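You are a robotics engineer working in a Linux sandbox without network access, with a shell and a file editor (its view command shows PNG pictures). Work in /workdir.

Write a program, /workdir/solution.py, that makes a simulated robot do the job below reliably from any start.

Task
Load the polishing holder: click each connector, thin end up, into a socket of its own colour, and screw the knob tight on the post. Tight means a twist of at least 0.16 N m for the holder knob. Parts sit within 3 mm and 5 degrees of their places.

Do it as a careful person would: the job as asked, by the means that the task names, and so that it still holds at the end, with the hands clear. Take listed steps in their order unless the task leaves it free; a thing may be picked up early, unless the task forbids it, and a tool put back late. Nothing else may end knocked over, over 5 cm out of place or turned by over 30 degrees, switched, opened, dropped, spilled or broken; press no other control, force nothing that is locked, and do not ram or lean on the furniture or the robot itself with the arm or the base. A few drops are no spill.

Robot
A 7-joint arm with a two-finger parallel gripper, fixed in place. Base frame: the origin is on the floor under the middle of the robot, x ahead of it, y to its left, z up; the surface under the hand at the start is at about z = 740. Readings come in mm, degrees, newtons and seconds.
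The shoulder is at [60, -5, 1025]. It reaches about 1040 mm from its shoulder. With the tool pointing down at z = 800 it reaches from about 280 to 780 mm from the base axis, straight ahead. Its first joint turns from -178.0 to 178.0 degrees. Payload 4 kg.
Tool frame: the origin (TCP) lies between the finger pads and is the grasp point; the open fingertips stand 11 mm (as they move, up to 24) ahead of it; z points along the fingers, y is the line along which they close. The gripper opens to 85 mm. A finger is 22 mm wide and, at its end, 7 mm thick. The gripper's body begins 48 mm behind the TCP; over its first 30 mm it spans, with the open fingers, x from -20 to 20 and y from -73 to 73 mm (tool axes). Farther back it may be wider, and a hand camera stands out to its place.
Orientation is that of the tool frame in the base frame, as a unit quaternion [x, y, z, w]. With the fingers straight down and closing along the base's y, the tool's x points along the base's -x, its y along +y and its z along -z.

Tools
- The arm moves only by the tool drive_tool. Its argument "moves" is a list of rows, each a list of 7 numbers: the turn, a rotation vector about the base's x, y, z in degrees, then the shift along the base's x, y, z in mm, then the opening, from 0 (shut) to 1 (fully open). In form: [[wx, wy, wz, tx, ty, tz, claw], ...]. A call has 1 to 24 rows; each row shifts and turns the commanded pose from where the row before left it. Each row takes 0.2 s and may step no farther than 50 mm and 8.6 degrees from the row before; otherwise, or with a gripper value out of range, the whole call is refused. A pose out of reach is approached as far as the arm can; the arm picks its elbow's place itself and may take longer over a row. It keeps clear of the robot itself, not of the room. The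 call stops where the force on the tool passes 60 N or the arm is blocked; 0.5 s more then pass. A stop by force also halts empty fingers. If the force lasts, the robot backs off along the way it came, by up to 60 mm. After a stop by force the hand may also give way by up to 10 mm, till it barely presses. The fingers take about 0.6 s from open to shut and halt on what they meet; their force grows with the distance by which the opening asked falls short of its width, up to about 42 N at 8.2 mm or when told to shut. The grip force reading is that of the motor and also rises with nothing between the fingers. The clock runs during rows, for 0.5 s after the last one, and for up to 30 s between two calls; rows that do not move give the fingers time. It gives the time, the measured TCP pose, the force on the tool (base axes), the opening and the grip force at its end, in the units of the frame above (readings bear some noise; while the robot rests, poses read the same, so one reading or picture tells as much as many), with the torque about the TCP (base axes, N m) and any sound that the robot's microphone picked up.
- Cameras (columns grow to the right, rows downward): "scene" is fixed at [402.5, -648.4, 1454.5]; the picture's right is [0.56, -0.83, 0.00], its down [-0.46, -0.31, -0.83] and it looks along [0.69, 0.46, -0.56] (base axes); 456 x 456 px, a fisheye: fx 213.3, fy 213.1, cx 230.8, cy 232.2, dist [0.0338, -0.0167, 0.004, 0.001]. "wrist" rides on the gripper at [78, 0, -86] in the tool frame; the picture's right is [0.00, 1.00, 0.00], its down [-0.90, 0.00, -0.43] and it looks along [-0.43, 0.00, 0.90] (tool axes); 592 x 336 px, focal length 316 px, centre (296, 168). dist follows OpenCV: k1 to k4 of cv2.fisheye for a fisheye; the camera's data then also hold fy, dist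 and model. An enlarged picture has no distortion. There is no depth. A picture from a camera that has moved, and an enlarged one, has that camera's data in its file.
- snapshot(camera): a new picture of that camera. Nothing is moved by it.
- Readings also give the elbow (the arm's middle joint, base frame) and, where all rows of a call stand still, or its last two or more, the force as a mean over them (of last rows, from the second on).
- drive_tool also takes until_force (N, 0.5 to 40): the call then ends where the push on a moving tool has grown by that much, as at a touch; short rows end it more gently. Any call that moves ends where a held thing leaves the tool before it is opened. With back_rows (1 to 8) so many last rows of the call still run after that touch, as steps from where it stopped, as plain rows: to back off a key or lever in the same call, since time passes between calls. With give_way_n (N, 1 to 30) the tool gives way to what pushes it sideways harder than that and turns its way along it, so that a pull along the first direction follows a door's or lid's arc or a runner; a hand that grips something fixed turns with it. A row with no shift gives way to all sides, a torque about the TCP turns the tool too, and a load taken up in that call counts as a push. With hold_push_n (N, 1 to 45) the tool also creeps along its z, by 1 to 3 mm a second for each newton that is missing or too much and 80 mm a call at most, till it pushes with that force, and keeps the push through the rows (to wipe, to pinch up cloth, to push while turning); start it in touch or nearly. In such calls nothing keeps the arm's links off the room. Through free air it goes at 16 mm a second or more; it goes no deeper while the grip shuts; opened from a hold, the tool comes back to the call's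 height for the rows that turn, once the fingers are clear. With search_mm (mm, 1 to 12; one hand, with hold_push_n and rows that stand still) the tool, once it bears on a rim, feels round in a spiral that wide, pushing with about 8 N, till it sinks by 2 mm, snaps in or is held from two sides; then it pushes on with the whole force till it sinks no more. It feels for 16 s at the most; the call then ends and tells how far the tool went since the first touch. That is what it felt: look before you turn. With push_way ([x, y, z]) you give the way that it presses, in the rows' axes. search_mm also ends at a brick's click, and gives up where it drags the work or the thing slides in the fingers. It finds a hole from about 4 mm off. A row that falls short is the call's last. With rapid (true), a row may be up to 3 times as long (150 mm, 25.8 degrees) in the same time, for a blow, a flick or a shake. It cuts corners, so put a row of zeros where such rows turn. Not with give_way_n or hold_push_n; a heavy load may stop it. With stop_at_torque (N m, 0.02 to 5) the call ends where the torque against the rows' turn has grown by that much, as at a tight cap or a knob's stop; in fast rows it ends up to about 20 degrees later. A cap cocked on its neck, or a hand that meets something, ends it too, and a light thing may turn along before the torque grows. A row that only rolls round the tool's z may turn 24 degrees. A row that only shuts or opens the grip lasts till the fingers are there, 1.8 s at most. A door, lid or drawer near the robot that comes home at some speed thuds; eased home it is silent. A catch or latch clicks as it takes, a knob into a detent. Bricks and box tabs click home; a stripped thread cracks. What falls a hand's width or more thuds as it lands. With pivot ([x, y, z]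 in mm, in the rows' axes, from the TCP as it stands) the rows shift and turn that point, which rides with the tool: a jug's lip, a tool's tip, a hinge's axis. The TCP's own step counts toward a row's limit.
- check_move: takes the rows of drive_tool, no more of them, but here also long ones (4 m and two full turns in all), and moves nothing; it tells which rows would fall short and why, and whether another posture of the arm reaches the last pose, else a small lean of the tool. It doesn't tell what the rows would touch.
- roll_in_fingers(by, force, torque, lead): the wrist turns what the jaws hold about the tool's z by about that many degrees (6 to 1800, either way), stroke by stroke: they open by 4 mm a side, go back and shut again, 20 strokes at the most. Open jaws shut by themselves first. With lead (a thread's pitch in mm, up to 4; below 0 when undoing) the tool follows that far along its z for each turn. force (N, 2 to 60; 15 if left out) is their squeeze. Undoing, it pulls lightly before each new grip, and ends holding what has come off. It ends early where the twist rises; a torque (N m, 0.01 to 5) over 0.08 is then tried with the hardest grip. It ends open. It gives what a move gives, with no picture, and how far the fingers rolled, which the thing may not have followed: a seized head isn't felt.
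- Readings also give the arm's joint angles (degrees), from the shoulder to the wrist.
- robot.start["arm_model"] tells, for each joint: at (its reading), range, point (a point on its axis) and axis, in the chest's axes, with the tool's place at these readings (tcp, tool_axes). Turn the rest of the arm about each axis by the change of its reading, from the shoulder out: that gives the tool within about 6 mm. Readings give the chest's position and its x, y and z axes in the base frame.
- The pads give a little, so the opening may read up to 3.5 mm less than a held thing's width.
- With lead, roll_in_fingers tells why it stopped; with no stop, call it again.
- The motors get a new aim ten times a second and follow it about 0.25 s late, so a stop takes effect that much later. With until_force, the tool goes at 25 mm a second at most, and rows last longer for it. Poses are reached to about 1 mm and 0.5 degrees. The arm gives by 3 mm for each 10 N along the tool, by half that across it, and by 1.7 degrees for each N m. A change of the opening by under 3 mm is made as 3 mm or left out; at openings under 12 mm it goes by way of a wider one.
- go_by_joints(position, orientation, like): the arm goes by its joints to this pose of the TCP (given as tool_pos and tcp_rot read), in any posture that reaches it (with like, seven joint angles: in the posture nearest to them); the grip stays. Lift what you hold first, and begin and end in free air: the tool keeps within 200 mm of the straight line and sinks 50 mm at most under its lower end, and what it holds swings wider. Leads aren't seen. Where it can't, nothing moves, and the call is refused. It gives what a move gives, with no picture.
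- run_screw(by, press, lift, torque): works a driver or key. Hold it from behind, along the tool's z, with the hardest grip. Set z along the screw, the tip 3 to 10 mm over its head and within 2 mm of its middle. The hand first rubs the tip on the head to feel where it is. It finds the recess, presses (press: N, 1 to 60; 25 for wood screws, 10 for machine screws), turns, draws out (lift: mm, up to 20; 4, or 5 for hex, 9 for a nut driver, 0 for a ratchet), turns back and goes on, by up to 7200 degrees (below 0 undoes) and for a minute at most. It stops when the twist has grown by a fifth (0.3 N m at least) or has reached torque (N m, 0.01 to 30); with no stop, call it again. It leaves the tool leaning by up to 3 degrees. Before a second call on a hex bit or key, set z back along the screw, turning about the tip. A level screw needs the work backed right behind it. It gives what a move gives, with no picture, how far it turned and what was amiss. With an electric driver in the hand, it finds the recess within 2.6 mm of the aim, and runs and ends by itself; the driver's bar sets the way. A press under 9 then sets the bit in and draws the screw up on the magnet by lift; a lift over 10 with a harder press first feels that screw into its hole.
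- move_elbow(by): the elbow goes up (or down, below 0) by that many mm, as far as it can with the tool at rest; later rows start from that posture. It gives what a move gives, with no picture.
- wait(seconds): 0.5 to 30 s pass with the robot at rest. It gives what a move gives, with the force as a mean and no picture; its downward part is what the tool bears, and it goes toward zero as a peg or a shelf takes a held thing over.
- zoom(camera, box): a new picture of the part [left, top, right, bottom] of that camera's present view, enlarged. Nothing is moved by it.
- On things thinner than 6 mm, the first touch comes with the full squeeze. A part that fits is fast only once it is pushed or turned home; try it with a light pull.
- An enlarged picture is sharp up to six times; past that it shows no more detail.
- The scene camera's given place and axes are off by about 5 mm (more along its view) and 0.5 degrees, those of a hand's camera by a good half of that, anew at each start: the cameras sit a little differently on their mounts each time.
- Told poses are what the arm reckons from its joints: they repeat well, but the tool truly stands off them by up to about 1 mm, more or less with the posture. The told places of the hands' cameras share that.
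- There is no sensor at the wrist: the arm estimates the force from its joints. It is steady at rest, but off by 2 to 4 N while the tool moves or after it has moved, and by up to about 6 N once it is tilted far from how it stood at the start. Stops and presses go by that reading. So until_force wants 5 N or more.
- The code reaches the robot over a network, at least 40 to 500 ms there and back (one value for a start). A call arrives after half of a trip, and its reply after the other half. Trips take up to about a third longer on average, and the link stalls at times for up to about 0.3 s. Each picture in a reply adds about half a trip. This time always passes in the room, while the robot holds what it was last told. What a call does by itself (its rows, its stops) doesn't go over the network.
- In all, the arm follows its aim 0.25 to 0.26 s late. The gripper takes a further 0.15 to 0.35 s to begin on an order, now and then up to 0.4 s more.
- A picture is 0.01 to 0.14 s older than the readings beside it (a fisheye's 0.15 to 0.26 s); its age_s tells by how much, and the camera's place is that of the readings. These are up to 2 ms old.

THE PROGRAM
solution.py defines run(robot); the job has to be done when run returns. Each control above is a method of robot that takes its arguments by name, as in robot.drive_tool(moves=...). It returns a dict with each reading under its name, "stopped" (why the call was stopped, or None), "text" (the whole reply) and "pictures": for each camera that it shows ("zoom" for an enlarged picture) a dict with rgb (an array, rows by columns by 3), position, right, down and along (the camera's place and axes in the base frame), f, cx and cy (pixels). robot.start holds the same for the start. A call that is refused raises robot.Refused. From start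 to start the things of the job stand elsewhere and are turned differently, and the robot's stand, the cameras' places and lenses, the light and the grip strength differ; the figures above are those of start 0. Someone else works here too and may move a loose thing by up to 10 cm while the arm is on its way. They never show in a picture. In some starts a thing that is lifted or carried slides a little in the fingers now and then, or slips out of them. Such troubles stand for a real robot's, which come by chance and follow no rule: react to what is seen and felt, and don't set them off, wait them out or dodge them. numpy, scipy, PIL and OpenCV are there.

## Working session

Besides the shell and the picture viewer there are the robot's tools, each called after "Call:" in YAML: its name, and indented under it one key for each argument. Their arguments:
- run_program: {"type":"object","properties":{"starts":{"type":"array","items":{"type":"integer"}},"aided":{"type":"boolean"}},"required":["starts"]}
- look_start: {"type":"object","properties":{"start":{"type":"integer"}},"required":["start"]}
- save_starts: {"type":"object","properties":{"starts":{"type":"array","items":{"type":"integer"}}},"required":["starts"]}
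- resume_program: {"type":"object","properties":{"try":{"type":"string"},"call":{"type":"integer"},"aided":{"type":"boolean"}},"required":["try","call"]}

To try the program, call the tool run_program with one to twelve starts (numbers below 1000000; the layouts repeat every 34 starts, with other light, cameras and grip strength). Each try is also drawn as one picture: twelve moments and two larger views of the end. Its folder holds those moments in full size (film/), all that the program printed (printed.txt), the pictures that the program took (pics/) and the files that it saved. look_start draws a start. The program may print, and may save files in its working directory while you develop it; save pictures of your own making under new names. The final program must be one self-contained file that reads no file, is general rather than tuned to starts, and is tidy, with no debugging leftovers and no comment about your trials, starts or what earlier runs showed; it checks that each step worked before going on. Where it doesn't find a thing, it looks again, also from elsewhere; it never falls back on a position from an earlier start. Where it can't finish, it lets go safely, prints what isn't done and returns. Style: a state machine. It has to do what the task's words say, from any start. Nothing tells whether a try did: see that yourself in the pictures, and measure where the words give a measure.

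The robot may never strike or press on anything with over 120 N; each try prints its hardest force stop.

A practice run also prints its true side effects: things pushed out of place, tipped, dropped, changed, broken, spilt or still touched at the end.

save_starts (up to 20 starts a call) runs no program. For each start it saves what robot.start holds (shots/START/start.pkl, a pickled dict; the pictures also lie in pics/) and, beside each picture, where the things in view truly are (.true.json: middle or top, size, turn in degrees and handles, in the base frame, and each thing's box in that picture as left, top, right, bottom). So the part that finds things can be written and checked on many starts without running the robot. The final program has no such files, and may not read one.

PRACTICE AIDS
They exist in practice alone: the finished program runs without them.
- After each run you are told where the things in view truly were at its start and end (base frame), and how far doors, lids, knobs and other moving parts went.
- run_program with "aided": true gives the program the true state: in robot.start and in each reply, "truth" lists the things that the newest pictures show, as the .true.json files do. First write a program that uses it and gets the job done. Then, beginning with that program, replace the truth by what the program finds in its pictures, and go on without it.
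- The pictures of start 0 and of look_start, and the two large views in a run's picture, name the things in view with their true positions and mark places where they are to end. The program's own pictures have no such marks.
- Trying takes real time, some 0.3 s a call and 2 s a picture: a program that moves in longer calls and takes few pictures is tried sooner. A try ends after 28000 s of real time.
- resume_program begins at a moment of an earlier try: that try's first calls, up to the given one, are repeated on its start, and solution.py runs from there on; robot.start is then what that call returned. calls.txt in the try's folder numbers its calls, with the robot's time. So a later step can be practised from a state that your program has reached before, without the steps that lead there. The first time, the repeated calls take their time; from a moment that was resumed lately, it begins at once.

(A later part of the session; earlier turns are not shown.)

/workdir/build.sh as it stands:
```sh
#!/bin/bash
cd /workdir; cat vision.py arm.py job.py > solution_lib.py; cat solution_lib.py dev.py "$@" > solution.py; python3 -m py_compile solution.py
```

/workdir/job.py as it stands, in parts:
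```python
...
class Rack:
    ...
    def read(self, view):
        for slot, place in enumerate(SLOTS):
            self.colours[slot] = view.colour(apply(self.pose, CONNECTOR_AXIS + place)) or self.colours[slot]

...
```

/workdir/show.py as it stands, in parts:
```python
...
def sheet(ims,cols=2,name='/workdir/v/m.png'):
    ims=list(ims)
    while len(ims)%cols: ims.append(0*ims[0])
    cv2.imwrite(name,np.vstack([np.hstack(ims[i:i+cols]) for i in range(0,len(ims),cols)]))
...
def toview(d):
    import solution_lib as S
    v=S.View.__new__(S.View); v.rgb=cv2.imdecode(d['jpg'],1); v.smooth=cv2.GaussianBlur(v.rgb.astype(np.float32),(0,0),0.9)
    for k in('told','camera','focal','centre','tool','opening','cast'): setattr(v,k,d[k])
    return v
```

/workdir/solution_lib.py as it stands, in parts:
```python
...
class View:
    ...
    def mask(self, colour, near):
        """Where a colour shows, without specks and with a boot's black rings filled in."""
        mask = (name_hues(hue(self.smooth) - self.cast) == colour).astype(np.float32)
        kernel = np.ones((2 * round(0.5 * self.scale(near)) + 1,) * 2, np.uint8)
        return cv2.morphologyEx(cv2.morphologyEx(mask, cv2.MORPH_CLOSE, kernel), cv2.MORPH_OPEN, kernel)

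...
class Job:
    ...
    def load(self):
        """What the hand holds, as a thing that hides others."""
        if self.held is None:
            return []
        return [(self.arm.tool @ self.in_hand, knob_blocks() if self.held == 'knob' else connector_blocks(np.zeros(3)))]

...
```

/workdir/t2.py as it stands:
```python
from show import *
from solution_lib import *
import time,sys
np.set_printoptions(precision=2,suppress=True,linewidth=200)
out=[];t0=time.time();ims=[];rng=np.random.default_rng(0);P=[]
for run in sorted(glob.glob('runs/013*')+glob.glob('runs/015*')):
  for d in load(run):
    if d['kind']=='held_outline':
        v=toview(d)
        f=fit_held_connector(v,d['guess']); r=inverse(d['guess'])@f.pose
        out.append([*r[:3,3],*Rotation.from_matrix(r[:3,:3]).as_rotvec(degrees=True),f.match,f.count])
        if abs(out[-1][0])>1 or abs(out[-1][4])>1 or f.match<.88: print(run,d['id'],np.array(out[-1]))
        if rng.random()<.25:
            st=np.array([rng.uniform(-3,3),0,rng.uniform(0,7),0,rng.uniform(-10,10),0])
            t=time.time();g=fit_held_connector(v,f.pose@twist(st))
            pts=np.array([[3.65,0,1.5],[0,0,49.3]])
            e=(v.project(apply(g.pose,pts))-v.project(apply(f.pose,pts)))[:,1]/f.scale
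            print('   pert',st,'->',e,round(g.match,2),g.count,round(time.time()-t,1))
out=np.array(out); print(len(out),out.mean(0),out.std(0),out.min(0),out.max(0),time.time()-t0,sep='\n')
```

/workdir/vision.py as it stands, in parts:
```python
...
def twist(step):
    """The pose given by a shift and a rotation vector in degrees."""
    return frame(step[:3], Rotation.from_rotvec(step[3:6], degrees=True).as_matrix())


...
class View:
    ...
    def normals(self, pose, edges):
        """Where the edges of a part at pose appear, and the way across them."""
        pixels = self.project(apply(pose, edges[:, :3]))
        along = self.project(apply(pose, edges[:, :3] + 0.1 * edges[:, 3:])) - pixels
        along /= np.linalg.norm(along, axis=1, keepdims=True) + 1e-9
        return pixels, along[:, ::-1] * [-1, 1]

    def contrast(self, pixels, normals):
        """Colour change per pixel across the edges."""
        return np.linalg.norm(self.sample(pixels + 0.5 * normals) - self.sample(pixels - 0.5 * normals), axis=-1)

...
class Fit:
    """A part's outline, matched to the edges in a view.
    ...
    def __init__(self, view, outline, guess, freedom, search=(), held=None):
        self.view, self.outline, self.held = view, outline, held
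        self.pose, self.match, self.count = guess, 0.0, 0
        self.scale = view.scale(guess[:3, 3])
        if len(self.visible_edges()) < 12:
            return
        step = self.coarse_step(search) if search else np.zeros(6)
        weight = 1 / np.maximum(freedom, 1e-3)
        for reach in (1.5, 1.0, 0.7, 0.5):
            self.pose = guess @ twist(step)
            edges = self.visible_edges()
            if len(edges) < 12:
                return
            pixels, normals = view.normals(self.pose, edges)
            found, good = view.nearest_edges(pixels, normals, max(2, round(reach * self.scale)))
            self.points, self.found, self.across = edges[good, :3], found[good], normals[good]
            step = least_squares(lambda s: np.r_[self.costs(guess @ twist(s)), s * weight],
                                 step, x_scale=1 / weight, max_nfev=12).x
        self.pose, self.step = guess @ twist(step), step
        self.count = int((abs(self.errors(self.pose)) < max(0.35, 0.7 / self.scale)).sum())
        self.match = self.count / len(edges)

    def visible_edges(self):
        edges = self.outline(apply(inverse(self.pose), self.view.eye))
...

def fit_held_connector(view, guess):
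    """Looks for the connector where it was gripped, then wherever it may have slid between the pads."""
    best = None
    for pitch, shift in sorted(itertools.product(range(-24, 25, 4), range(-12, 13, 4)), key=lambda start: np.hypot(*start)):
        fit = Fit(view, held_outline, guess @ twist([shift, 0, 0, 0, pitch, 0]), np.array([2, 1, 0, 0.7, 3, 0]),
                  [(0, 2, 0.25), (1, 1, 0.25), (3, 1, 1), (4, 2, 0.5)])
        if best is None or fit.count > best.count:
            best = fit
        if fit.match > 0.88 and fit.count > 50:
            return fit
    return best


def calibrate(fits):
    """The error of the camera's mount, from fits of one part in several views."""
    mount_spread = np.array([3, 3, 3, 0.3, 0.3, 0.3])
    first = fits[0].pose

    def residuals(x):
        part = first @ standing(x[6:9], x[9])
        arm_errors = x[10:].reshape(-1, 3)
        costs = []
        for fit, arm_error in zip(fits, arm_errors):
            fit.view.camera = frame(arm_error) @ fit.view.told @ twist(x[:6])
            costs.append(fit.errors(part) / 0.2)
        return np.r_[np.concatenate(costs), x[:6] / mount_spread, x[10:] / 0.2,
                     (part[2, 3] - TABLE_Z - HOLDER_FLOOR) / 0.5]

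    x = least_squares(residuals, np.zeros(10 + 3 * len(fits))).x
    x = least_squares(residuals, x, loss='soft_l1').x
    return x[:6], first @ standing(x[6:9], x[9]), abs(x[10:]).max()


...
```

```bash
cd /workdir && python3 - <<'E'
s=open('vision.py').read()
a=s.index('def fit_held_connector'); b=s.index('def calibrate')
s=s[:a]+'''def fit_held_connector(view, guess):
    """Looks for the connector where it was gripped, then wherever it may have slid between the pads."""
    def fit_from(shift, pitch):
        return Fit(view, held_outline, guess @ twist([shift, 0, 0, 0, pitch, 0]), np.array([2, 1, 0, 0.7, 3, 0]),
                   [(0, 2, 0.25), (1, 1, 0.25), (3, 1, 1), (4, 2, 0.5)])

    fit = fit_from(0, 0)
    if fit.match > 0.93:
        return fit
    fits = [fit_from(shift, pitch) for shift in range(-12, 13, 4) for pitch in range(-20, 21, 4)]
    return max(fits, key=lambda fit: fit.count * fit.sharpness ** 0.5)


'''+s[b:]
s=s.replace("self.pose, self.match, self.count = guess, 0.0, 0","self.pose, self.match, self.count, self.sharpness = guess, 0.0, 0, 0.0")
s=s.replace("        self.match = self.count / len(edges)\n","        self.match = self.count / len(edges)\n        self.sharpness = np.minimum(view.contrast(*view.normals(self.pose, edges)), 8).mean()\n")
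open('vision.py','w').write(s)
E
./build.sh; python3 t2.py | awk '{print}' | cut -c1-110
```

```text
   pert [-2.9   0.    5.69  0.    8.26  0.  ] -> [0.02 0.34] 0.91 72 5.0
   pert [2.14 0.   0.24 0.   4.59 0.  ] -> [0.   0.03] 0.99 78 4.6
   pert [ 2.18  0.    3.79  0.   -4.01  0.  ] -> [0.01 0.23] 0.99 76 4.3
   pert [-2.25  0.    4.69  0.    2.94  0.  ] -> [0.01 0.32] 0.96 74 4.3
runs/013_start12 12 [ 1.35  0.12  0.   -1.04 -0.02  0.    0.99 81.  ]
   pert [ 1.33  0.    3.68  0.   -3.8   0.  ] -> [0.01 0.25] 0.97 77 4.4
   pert [0.74 0.   0.59 0.   6.65 0.  ] -> [0.01 0.06] 0.99 78 4.2
   pert [ 2.26  0.    0.41  0.   -3.28  0.  ] -> [-2.88  0.02] 0.95 78 0.1
   pert [-0.3   0.    5.57  0.   -5.39  0.  ] -> [0.01 0.29] 0.91 75 4.7
   pert [-0.57  0.    1.39  0.   -8.18  0.  ] -> [0.01 0.09] 0.99 80 3.8
   pert [ 2.65  0.    2.56  0.   -7.89  0.  ] -> [0.   0.11] 1.0 82 4.0
   pert [1.37 0.   6.49 0.   9.36 0.  ] -> [ 0.01 -2.71] 0.84 69 4.0
   pert [2.18 0.   6.87 0.   9.14 0.  ] -> [ 0.   -2.66] 0.85 70 3.9
   pert [2.84 0.   6.23 0.   6.45 0.  ] -> [0.01 0.43] 0.95 73 3.8
   pert [ 1.81  0.    6.46  0.   -4.68  0.  ] -> [0.01 0.45] 0.91 72 3.8
   pert [ 1.39  0.    4.3   0.   -9.43  0.  ] -> [0.01 0.29] 0.92 73 3.8
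   pert [1.55 0.   3.59 0.   8.58 0.  ] -> [0.   0.24] 0.97 75 4.6
   pert [ 2.05  0.    0.47  0.   -3.11  0.  ] -> [0.   0.02] 0.99 78 0.1
   pert [ 2.33  0.    1.58  0.   -7.51  0.  ] -> [0.   0.07] 0.99 81 3.5
   pert [-0.56  0.    6.37  0.   -9.14  0.  ] -> [0.01 0.46] 0.95 71 3.2
   pert [-0.81  0.    0.55  0.    3.05  0.  ] -> [0.   0.04] 1.0 78 3.9
   pert [ 2.19  0.    0.42  0.   -2.38  0.  ] -> [-0.    0.03] 0.97 75 0.1
   pert [2.28 0.   5.69 0.   3.36 0.  ] -> [0.02 0.42] 0.97 71 0.1
   pert [-2.15  0.    4.69  0.    4.29  0.  ] -> [0.01 0.35] 0.97 69 3.9
   pert [-0.63  0.    6.37  0.    1.23  0.  ] -> [0.02 0.48] 0.95 71 0.1
   pert [ 0.16  0.    3.66  0.   -8.22  0.  ] -> [0.01 0.3 ] 0.97 69 3.3
   pert [1.64 0.   6.85 0.   1.8  0.  ] -> [0.01 0.5 ] 0.92 71 3.8
   pert [1.04 0.   1.37 0.   1.55 0.  ] -> [0.  0.1] 0.97 75 0.1
   pert [-0.    0.    5.21  0.   -6.46  0.  ] -> [0.01 0.33] 0.91 75 3.9
   pert [ 1.36  0.    0.61  0.   -2.1   0.  ] -> [0.   0.03] 0.99 81 0.1
   pert [-2.56  0.    0.49  0.    7.38  0.  ] -> [0.   0.03] 0.98 80 4.2
   pert [1.04 0.   2.23 0.   4.22 0.  ] -> [0.   0.15] 0.97 75 3.9
   pert [0.47 0.   1.38 0.   6.16 0.  ] -> [0.  0.1] 0.97 73 3.9
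   pert [ 2.78  0.    5.61  0.   -0.37  0.  ] -> [0.02 0.41] 0.94 72 3.9
148
[-0.05 -0.07 -0.   -0.05  0.07 -0.    0.99 78.33]
[0.33 0.45 0.   0.86 0.13 0.   0.01 2.65]
[-0.78 -1.08 -0.   -1.76 -0.28 -0.    0.94 71.  ]
[ 1.35  0.86  0.    1.38  0.47  0.    1.   82.  ]
114.77667665481567
```

Call:
run_program:
  starts: [5,10,3]
  aided: true

```text
start 5: the program ran to its end; ended at 566 s after 283 calls; force stops 0; side effects: none; picture: runs/016_start5/film.png
truly, at the start (base frame, mm): polishing holder middle [646.0, 72.0, 772.0], turned -86.0 degrees; blue connector middle [573.0, 226.0, 772.0], turned -103.0 degrees; beige connector middle [564.0, -82.0, 772.0], turned -82.0 degrees; teal connector middle [602.0, 350.0, 772.0], turned -103.0 degrees; blue connector middle [573.0, -145.0, 772.0], turned -82.0 degrees; beige connector middle [595.0, 319.0, 772.0], turned -103.0 degrees; teal connector middle [565.0, 195.0, 772.0], turned -103.0 degrees; blue connector middle [582.0, -209.0, 772.0], turned -82.0 degrees; beige connector middle [587.0, 288.0, 772.0], turned -103.0 degrees; teal connector middle [569.0, -114.0, 772.0], turned -82.0 degrees; blue connector middle [580.0, 257.0, 772.0], turned -103.0 degrees; beige connector middle [578.0, -177.0, 772.0], turned -82.0 degrees; teal connector middle [560.0, -50.0, 772.0], turned -82.0 degrees; holder knob middle [797.0, -64.0, 754.0], turned -11.0 degrees; connector rack middle [584.0, 272.0, 748.0], turned -103.0 degrees; connector rack middle [571.0, -130.0, 748.0], turned -82.0 degrees
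truly, at the end (base frame, mm): polishing holder middle [646.0, 72.0, 772.0], turned -86.0 degrees; holder knob middle [797.0, -64.0, 754.0], turned -11.0 degrees; leaflet middle [940.0, 121.0, 873.0], turned -87.0 degrees; connector rack middle [584.0, 272.0, 748.0], turned -103.0 degrees; connector rack middle [570.0, -129.0, 748.0], turned -82.0 degrees

start 10: the program ran to its end; ended at 763 s after 416 calls; force stops 0; side effects: none; picture: runs/016_start10/film.png
truly, at the start (base frame, mm): polishing holder middle [570.0, 5.0, 772.0], turned -84.0 degrees; blue connector middle [503.0, 149.0, 772.0], turned -67.0 degrees; beige connector middle [587.0, -170.0, 772.0], turned -125.0 degrees; blue connector middle [550.0, -222.0, 772.0], turned -125.0 degrees; teal connector middle [515.0, 120.0, 772.0], turned -67.0 degrees; blue connector middle [513.0, -274.0, 772.0], turned -125.0 degrees; teal connector middle [569.0, -196.0, 772.0], turned -125.0 degrees; beige connector middle [532.0, -248.0, 772.0], turned -125.0 degrees; teal connector middle [606.0, -144.0, 772.0], turned -125.0 degrees; holder knob middle [711.0, -199.0, 754.0], turned 155.0 degrees; connector rack middle [560.0, -209.0, 748.0], turned -125.0 degrees; rubber strip middle [520.0, -515.0, 744.0], turned -88.0 degrees; brass ring bar middle [575.0, -520.0, 744.0], turned -94.0 degrees
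truly, at the end (base frame, mm): polishing holder middle [570.0, 5.0, 772.0], turned -84.0 degrees; blue connector middle [575.0, -42.0, 783.0], turned -84.0 degrees; beige connector middle [590.0, 49.0, 783.0], turned -84.0 degrees; teal connector middle [532.0, -23.0, 783.0], turned -84.0 degrees; blue connector middle [565.0, 53.0, 783.0], turned -84.0 degrees; beige connector middle [526.0, 25.0, 783.0], turned -84.0 degrees; teal connector middle [542.0, 44.0, 783.0], turned -84.0 degrees; blue connector middle [618.0, 11.0, 783.0], turned -84.0 degrees; beige connector middle [551.0, -38.0, 783.0], turned -84.0 degrees; teal connector middle [609.0, 34.0, 783.0], turned -84.0 degrees; blue connector middle [523.0, 0.0, 783.0], turned -84.0 degrees; beige connector middle [614.0, -14.0, 783.0], turned -84.0 degrees; teal connector middle [599.0, -33.0, 783.0], turned -84.0 degrees; holder knob middle [570.0, 5.0, 808.0], turned -128.0 degrees; connector rack middle [481.0, 192.0, 748.0], turned -66.0 degrees; connector rack middle [557.0, -208.0, 748.0], turned -126.0 degrees

start 3: the program ran to its end; ended at 702 s after 402 calls; force stops 0; side effects: none; picture: runs/016_start3/film.png
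truly, at the start (base frame, mm): polishing holder middle [700.0, 156.0, 772.0], turned -75.0 degrees; blue connector middle [576.0, 213.0, 772.0], turned -89.0 degrees; teal connector middle [573.0, 341.0, 772.0], turned -89.0 degrees; beige connector middle [574.0, 309.0, 772.0], turned -89.0 degrees; teal connector middle [577.0, 181.0, 772.0], turned -89.0 degrees; blue connector middle [743.0, -154.0, 772.0], turned -102.0 degrees; beige connector middle [574.0, 277.0, 772.0], turned -89.0 degrees; blue connector middle [575.0, 245.0, 772.0], turned -89.0 degrees; beige connector middle [749.0, -122.0, 772.0], turned -102.0 degrees; holder knob middle [669.0, 16.0, 754.0], turned 64.0 degrees; connector rack middle [575.0, 261.0, 748.0], turned -89.0 degrees
truly, at the end (base frame, mm): polishing holder middle [700.0, 156.0, 772.0], turned -75.0 degrees; blue connector middle [746.0, 169.0, 783.0], turned -75.0 degrees; beige connector middle [653.0, 168.0, 783.0], turned -75.0 degrees; teal connector middle [734.0, 122.0, 783.0], turned -75.0 degrees; blue connector middle [653.0, 144.0, 783.0], turned -75.0 degrees; beige connector middle [712.0, 203.0, 783.0], turned -75.0 degrees; teal connector middle [734.0, 190.0, 783.0], turned -75.0 degrees; blue connector middle [712.0, 110.0, 783.0], turned -74.0 degrees; beige connector middle [746.0, 144.0, 783.0], turned -75.0 degrees; teal connector middle [666.0, 190.0, 783.0], turned -75.0 degrees; blue connector middle [687.0, 202.0, 783.0], turned -75.0 degrees; beige connector middle [687.0, 110.0, 783.0], turned -75.0 degrees; teal connector middle [666.0, 122.0, 783.0], turned -75.0 degrees; holder knob middle [700.0, 156.0, 808.0], turned 134.0 degrees; connector rack middle [572.0, 259.0, 748.0], turned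 -89.0 degrees; leaflet middle [948.0, 288.0, 873.0], turned -93.0 degrees
```

```bash
cd /workdir && grep -v '^ hover\|^ push\|^ holder\|^pick' runs/016_start5/log.txt | cut -c1-260; echo; grep -v '^ hover\|^ push\|^ holder\|^pick' runs/016_start10/log.txt | cut -c1-200;  echo; grep -v '^ hover\|^ push\|^ holder\|^pick' runs/016_start3/log.txt | cut -c1-200; ls runs/016_start5
```

```text
cast [-0.11  0.06]
holder? (644.0 70.0 758.0 y3.0) [#0 (645.1 71.0 760.5 y4.2) m0.99 n261]
mount [ 0.83 -0.36  2.84  0.2  -0.2  -0.02] (646.4 71.4 758.2 y4.2) 0.25086494891187555 [0.97 0.98 0.99 0.94]
BlTeBeBlTeBeBlTeBeBlTeBe
rack? (572.0 -130.0 748.2 y9.0) [#6 (572.2 -129.8 748.2 y8.0) m0.59 n76]
rack? (584.0 272.0 748.2 y-12.0) [#7 (585.1 271.9 748.2 y-13.3) m0.61 n83]
rack [#10 (571.3 -130.0 748.2 y8.0) m0.77 n119] BlBeBlTeBeTe [0.48 0.59 0.77 0.62 0.57]
rack [#15 (584.7 271.8 748.2 y-13.4) m0.71 n110] TeBlBlBeBeTe [0.5  0.57 0.71 0.57 0.46]
knob? (798.0 -64.0 740.0 y-0.0) [#18 (797.9 -65.1 740.2 y15.0) m0.94 n90]
TROUBLE carry_connector stopped in row 12: the held thing left the tool; the commanded pose is now the measured one 126.4 [685, 50, 858] [16, 46, 22, 74, -21, 52, 14] 0.0
check holder [#26 (646.6 71.7 758.1 y4.2) m0.96 n245]
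rack? (570.0 -130.0 748.1 y9.0) [#27 (570.9 -129.5 748.1 y7.7) m0.65 n84]
rack? (584.0 272.0 748.1 y-12.0) [#28 (585.1 272.2 748.1 y-13.3) m0.62 n85]
rack [#31 (570.2 -129.6 748.1 y7.7) m0.74 n114] GrGrBlGrBeTe [0.5  0.57 0.74 0.54 0.44]
rack [#36 (584.5 271.8 748.1 y-13.3) m0.66 n102] TeBlBlBeBeTe [0.41 0.49 0.66 0.5  0.45]
strays? [765.52  70.61 752.  ]
kept carve1
carved (array([775.75,  52.65, 753.05]), array([-0.4 ,  0.9 , -0.16])) true [-0.8   0.17 -5.23] tilt 90
bed (410.0 100.0 740.0 y-90.0)
grasp 1.8972808024381649 (768.8 68.0 774.0 y114.2) [ 0.09 -0.19 -0.98] (18, np.float64(11.493393972649766))
 down None -0.004456417488086117
TROUBLE fetch_stray the fingers did not get the stray connector 212.2 [769, 67, 774] [24, 74, 55, 39, -42, 75, -60] 0.0
check holder [#39 (646.8 71.9 758.1 y4.2) m0.96 n247]
rack? (570.0 -128.0 748.1 y9.0) [#40 (570.7 -129.3 748.1 y7.7) m0.63 n81]
rack? (584.0 272.0 748.1 y-12.0) [#41 (584.8 272.3 748.1 y-13.3) m0.62 n84]
rack [#44 (570.4 -129.4 748.1 y7.7) m0.75 n115] GrGrBlGrBeTe [0.48 0.54 0.75 0.54 0.46]
rack [#49 (584.6 272.0 748.1 y-13.3) m0.72 n111] TeBlBlBeBeTe [0.5  0.56 0.72 0.53 0.47]
strays? [768.02  70.04 752.  ] [870.87   6.78 752.  ] [900.57 129.59 752.  ] [918.89  16.85 752.  ] [885.04 -53.76 752.  ] [883.18 195.69 752.  ] [919.18 209.73 752.  ]
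kept carve2
carved (array([776.07,  52.56, 753.65]), array([-0.41,  0.9 , -0.17])) true [-1.08  0.35 -5.49] tilt 90
grasp 1.9767175334223184 (769.1 67.9 774.4 y114.3) [ 0.09 -0.19 -0.98] (18, np.float64(12.08773396733874))
 down None -0.1433247013781056
TROUBLE fetch_stray the fingers did not get the stray connector 277.9 [769, 67, 774] [25, 76, 63, 39, -50, 77, -58] 0.0
check holder [#52 (646.8 72.0 758.0 y4.2) m0.96 n245]
rack? (570.0 -128.0 748.0 y9.0) [#53 (570.6 -128.8 748.0 y7.7) m0.63 n81]
rack? (584.0 272.0 748.0 y-12.0) [#54 (584.7 272.8 748.0 y-13.3) m0.62 n85]
rack [#57 (570.6 -129.5 748.0 y7.8) m0.68 n104] GrGrBlGrBeTe [0.46 0.53 0.68 0.52 0.47]
rack [#62 (584.7 272.1 748.0 y-13.3) m0.77 n118] TeBlBlBeBeTe [0.5  0.61 0.77 0.62 0.52]
strays? [767.84  70.34 752.  ] [870.87   6.78 752.  ] [900.66 129.9  752.  ] [918.89  16.85 752.  ] [884.92 -53.46 752.  ] [883.55 196.32 752.  ] [919.48 210.68 752.  ]
kept carve3
carved (array([775.84,  52.58, 753.02]), array([-0.4 ,  0.9 , -0.16])) true [-0.9   0.25 -5.16] tilt 90
grasp 2.5226613358016214 (768.9 68.0 774.0 y114.2) [ 0.09 -0.19 -0.98] (18, np.float64(11.807009250910907))
 down None 0.34420426695521655
TROUBLE fetch_stray the fingers did not get the stray connector 344.9 [769, 67, 774] [26, 77, 66, 39, -53, 78, -57] 0.0
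check holder [#65 (647.0 71.8 758.2 y4.2) m0.96 n245]
rack? (570.0 -128.0 748.2 y9.0) [#66 (570.8 -129.0 748.2 y7.7) m0.59 n76]
rack? (584.0 272.0 748.2 y-12.0) [#67 (585.0 272.4 748.2 y-13.3) m0.64 n87]
rack [#70 (570.4 -129.5 748.2 y7.8) m0.78 n120] GrGrBlGrBeTe [0.52 0.61 0.78 0.63 0.56]
rack [#75 (584.8 272.0 748.2 y-13.4) m0.69 n107] TeBlBlBeBeTe [0.48 0.51 0.69 0.54 0.44]
strays? [770.16  71.21 752.  ] [870.87   6.78 752.  ] [900.51 129.43 752.  ] [918.89  16.85 752.  ] [884.92 -53.46 752.  ] [884.13 196.24 752.  ] [919.18 209.73 752.  ]
kept carve4
carved (array([777.42,  52.77, 753.64]), array([-0.36,  0.92, -0.16])) true [-1.53  0.65 -5.61] tilt 90
grasp 5.151934389675686 (773.1 63.7 776.8 y111.5) [ 0.15 -0.38 -0.91] (18, np.float64(6.8539690728577805))
 down None 0.1328251745118223
TROUBLE fetch_stray the fingers did not get the stray connector 411.0 [773, 63, 776] [32, 80, 74, 42, -50, 75, -64] 0.0
check holder [#78 (646.9 72.2 758.1 y4.2) m0.95 n244]
rack? (570.0 -130.0 748.1 y9.0) [#79 (570.7 -129.4 748.1 y7.7) m0.64 n82]
rack? (584.0 272.0 748.1 y-12.0) [#80 (584.9 272.3 748.1 y-13.3) m0.64 n87]
rack [#83 (570.5 -129.7 748.1 y7.7) m0.70 n108] GrGrBlGrBeTe [0.52 0.53 0.7  0.55 0.46]
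rack [#88 (584.7 272.0 748.1 y-13.3) m0.68 n105] TeBlBlBeBeTe [0.46 0.49 0.68 0.5  0.43]
strays? [871.   7. 752.] [786.23 159.05 752.  ] [900.63 129.84 752.  ] [918.64  16.85 752.  ] [884.92 -53.46 752.  ] [883.28 196.06 752.  ] [918.89 210.17 752.  ]
TROUBLE find_stray a pose is out of reach 452.6 [840, 70, 884] [22, 82, 87, 2, -43, 90, -79] 85.2
check holder [#91 (646.6 71.7 758.0 y4.2) m0.97 n248]
rack? (570.0 -130.0 748.0 y9.0) [#92 (570.8 -129.5 748.0 y7.7) m0.64 n82]
rack? (584.0 272.0 748.0 y-12.0) [#93 (585.0 272.3 748.0 y-13.3) m0.63 n86]
rack [#96 (570.2 -129.5 748.0 y7.8) m0.82 n126] GrGrBlGrBeTe [0.54 0.6  0.82 0.64 0.58]
rack [#101 (584.4 271.9 748.0 y-13.4) m0.81 n124] TeBlBlBeBeTe [0.53 0.61 0.81 0.61 0.46]
strays? [870.87   6.78 752.  ] [786.26 158.56 752.  ] [900.19 129.68 752.  ] [918.38  16.85 752.  ] [884.92 -53.46 752.  ] [883.21 195.89 752.  ] [919.48 210.55 752.  ]
TROUBLE find_stray a pose is out of reach 490.7 [840, 70, 884] [22, 82, 84, 2, -41, 90, -79] 85.2
check holder [#104 (646.8 71.9 758.1 y4.2) m0.96 n247]
rack? (570.0 -130.0 748.1 y9.0) [#105 (570.6 -129.4 748.1 y7.7) m0.62 n80]
rack? (584.0 272.0 748.1 y-12.0) [#106 (584.7 272.4 748.1 y-13.3) m0.64 n87]
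rack [#109 (570.5 -129.5 748.1 y7.7) m0.75 n116] GrGrBlGrBeTe [0.45 0.56 0.75 0.55 0.48]
rack [#114 (584.5 271.8 748.1 y-13.4) m0.82 n127] TeBlBlBeBeTe [0.57 0.68 0.82 0.63 0.51]
strays? [870.87   6.78 752.  ] [786.4  158.53 752.  ] [917.91  16.84 752.  ] [901.68 129.99 752.  ] [884.92 -53.46 752.  ] [883.27 196.14 752.  ] [919.59 210.69 752.  ]
TROUBLE find_stray a pose is out of reach 528.2 [839, 71, 884] [22, 82, 92, 2, -49, 91, -79] 85.2
check holder [#117 (646.6 72.1 758.2 y4.2) m0.96 n246]
rack? (570.0 -128.0 748.2 y9.0) [#118 (570.8 -129.3 748.2 y7.7) m0.61 n79]
rack? (584.0 272.0 748.2 y-12.0) [#119 (584.9 272.1 748.2 y-13.3) m0.62 n84]
rack [#122 (570.4 -129.6 748.2 y7.7) m0.69 n107] GrGrBlGrBeTe [0.49 0.55 0.69 0.53 0.46]
rack [#127 (584.6 272.0 748.2 y-13.3) m0.65 n100] TeBlBlBeBeTe [0.41 0.5  0.65 0.49 0.42]
strays? [870.87   6.78 752.  ] [786.   158.68 752.  ] [917.11  17.15 752.  ] [900.53 129.88 752.  ] [884.92 -53.46 752.  ] [883.03 196.31 752.  ] [918.5  210.13 752.  ]
TROUBLE find_stray a pose is out of reach 565.8 [839, 70, 884] [22, 82, 88, 2, -45, 91, -79] 85.2
END 2 False 565.8

cast [-0.04  0.06]
holder? (570.0 12.0 758.0 y6.0) [#0 (569.3 12.6 762.8 y5.9) m0.98 n260]
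mount [ 4.22 -3.96  4.91 -0.21  0.17  0.08] (571.8 6.4 758.2 y5.8) 0.2111455487900572 [0.96 0.98 0.99 0.98]
BlTeBeBlTeBeBlTeBeBlTeBe
rack? (560.0 -208.0 748.2 y-36.0) [#6 (560.1 -207.1 748.2 y-35.6) m0.72 n92]
rack? (484.0 196.0 748.2 y24.0) [#7 (484.6 195.7 748.2 y23.4) m0.68 n73]
rack [#10 (560.9 -208.5 748.2 y-35.5) m0.69 n105] BlBeBlTeBeTe [0.46 0.52 0.69 0.5  0.42]
rack [#15 (484.4 194.7 748.2 y23.4) m0.71 n108] TeBlBlBeBeTe [0.47 0.55 0.71 0.52 0.46]
knob? (710.0 -196.0 740.0 y-0.0) [#18 (711.6 -196.9 740.2 y0.8) m0.81 n78]
check holder [#55 (571.7 6.4 758.5 y5.8) m0.97 n211]
inspect set()
knob 12 [#56 (712.2 -197.9 740.2 y0.5) m0.76 n73]
knob 12 [#57 (712.2 -197.7 740.2 y0.9) m0.68 n65]
 held knob 59 [  0.1   -0.6    0.     0.     0.   -15.02] 0.9722222222222222 true [-1.2  -0.47  0.32] tilt 0
 set [-0.23  0.4  -3.23]
 stroke 704 stopped in row 14: the torque grew by the amount asked; the commanded pose is now the measured one
 tighten [ 0.04  0.02  0.   -0.04  0.18  0.14  0.15  0.12  0.13  0.05  0.09 -0.02  0.09  0.05  0.04 -0.04  0.04  0.   -0.08 -0.04  0.2   0.08  0.05  0.22  0.06] 0.009999999999999995 [([570.0, 5.0, 772
 stroke 2156 stopped in row 14: the torque grew by the amount asked; the commanded pose is now the measured one
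 tighten [0.21 0.37 0.19 0.28 0.47] 0.4000000000000001 [([570.0, 5.0, 772.0], -84.0, 0), ([570.0, 5.0, 808.0], -128.0, 0)]
END 12 True 763.2

cast [-0.08  0.03]
holder? (700.0 152.0 758.0 y15.0) [#0 (701.3 154.2 755.5 y15.1) m0.99 n262]
mount [-2.49  1.6  -2.61  0.06  0.12 -0.03] (700.2 155.6 757.9 y15.2) 0.219129747306624 [1.   0.98 0.97 0.97]
BlTeBeBlTeBeBlTeBeBlTeBe
rack? (574.0 260.0 747.9 y-0.0) [#6 (575.0 260.4 747.9 y1.3) m0.83 n113]
rack? (758.0 -78.0 747.9 y-12.0) [#7 (759.0 -75.5 747.9 y-12.0) m0.85 n123]
rack [#10 (574.8 260.5 747.9 y1.3) m0.73 n112] TeBlBlBeBeTe [0.5  0.58 0.73 0.5  0.42]
rack [#15 (759.3 -75.7 747.9 y-12.0) m0.84 n129] BlBeBlTeBeTe [0.54 0.66 0.84 0.64 0.55]
knob? (668.0 14.0 740.0 y-0.0) [#18 (668.9 15.2 739.9 y-0.2) m0.78 n75]
check holder [#55 (700.0 155.8 758.0 y15.1) m0.98 n216]
inspect set()
knob 12 [#56 (669.2 15.0 739.9 y-0.2) m0.93 n89]
knob 12 [#57 (669.1 15.2 739.9 y-0.0) m0.65 n62]
 held knob 59 [-0.82 -0.52  0.   -0.   -0.   -1.43] 0.92 true [ 0.16 -0.07 -0.13] tilt 1
 set [ 0.84  0.51 -3.46]
 stroke 2151 stopped in row 15: the torque grew by the amount asked; the commanded pose is now the measured one
 tighten [0.21 0.29 0.28 0.25 0.33 0.29 0.31 0.55] 0.4175 [([700.0, 156.0, 772.0], -75.0, 0), ([700.0, 156.0, 808.0], 134.0, 0)]
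END 12 True 702.0
calls.txt
carve1.pkl
carve2.pkl
carve3.pkl
carve4.pkl
film
film.png
fits.pkl
log.txt
pics
printed.txt
solution.py
```

```bash
cd /workdir && cat > t3.py <<'E'
from show import *
from solution_lib import *
import sys
def loadc(f):
    V,col,place,things,T=pickle.load(open(f,'rb')); return [toview(d) for d in V],col,place,things,T
if __name__=='__main__':
    V,col,place,things,T=loadc(sys.argv[1]); print(col,place,[t for t in T if 'connector' in t['name'] and t['tilt']>5])
    sheet([im for v in V for im in (v.rgb[...,::-1],np.dstack([v.mask(col,place)*255]*3).astype(np.uint8))],4)
E
python3 t3.py runs/016_start5/carve1.pkl
```

```text
beige [765.52272727  70.61363636 752.        ] [{'name': 'beige connector', 'centre': [765.0, 75.0, 744.0], 'size': [9.0, 7.0, 49.0], 'yaw': 24.0, 'tilt': 90, 'foot_top_z': [740.0, 747.0]}]
```

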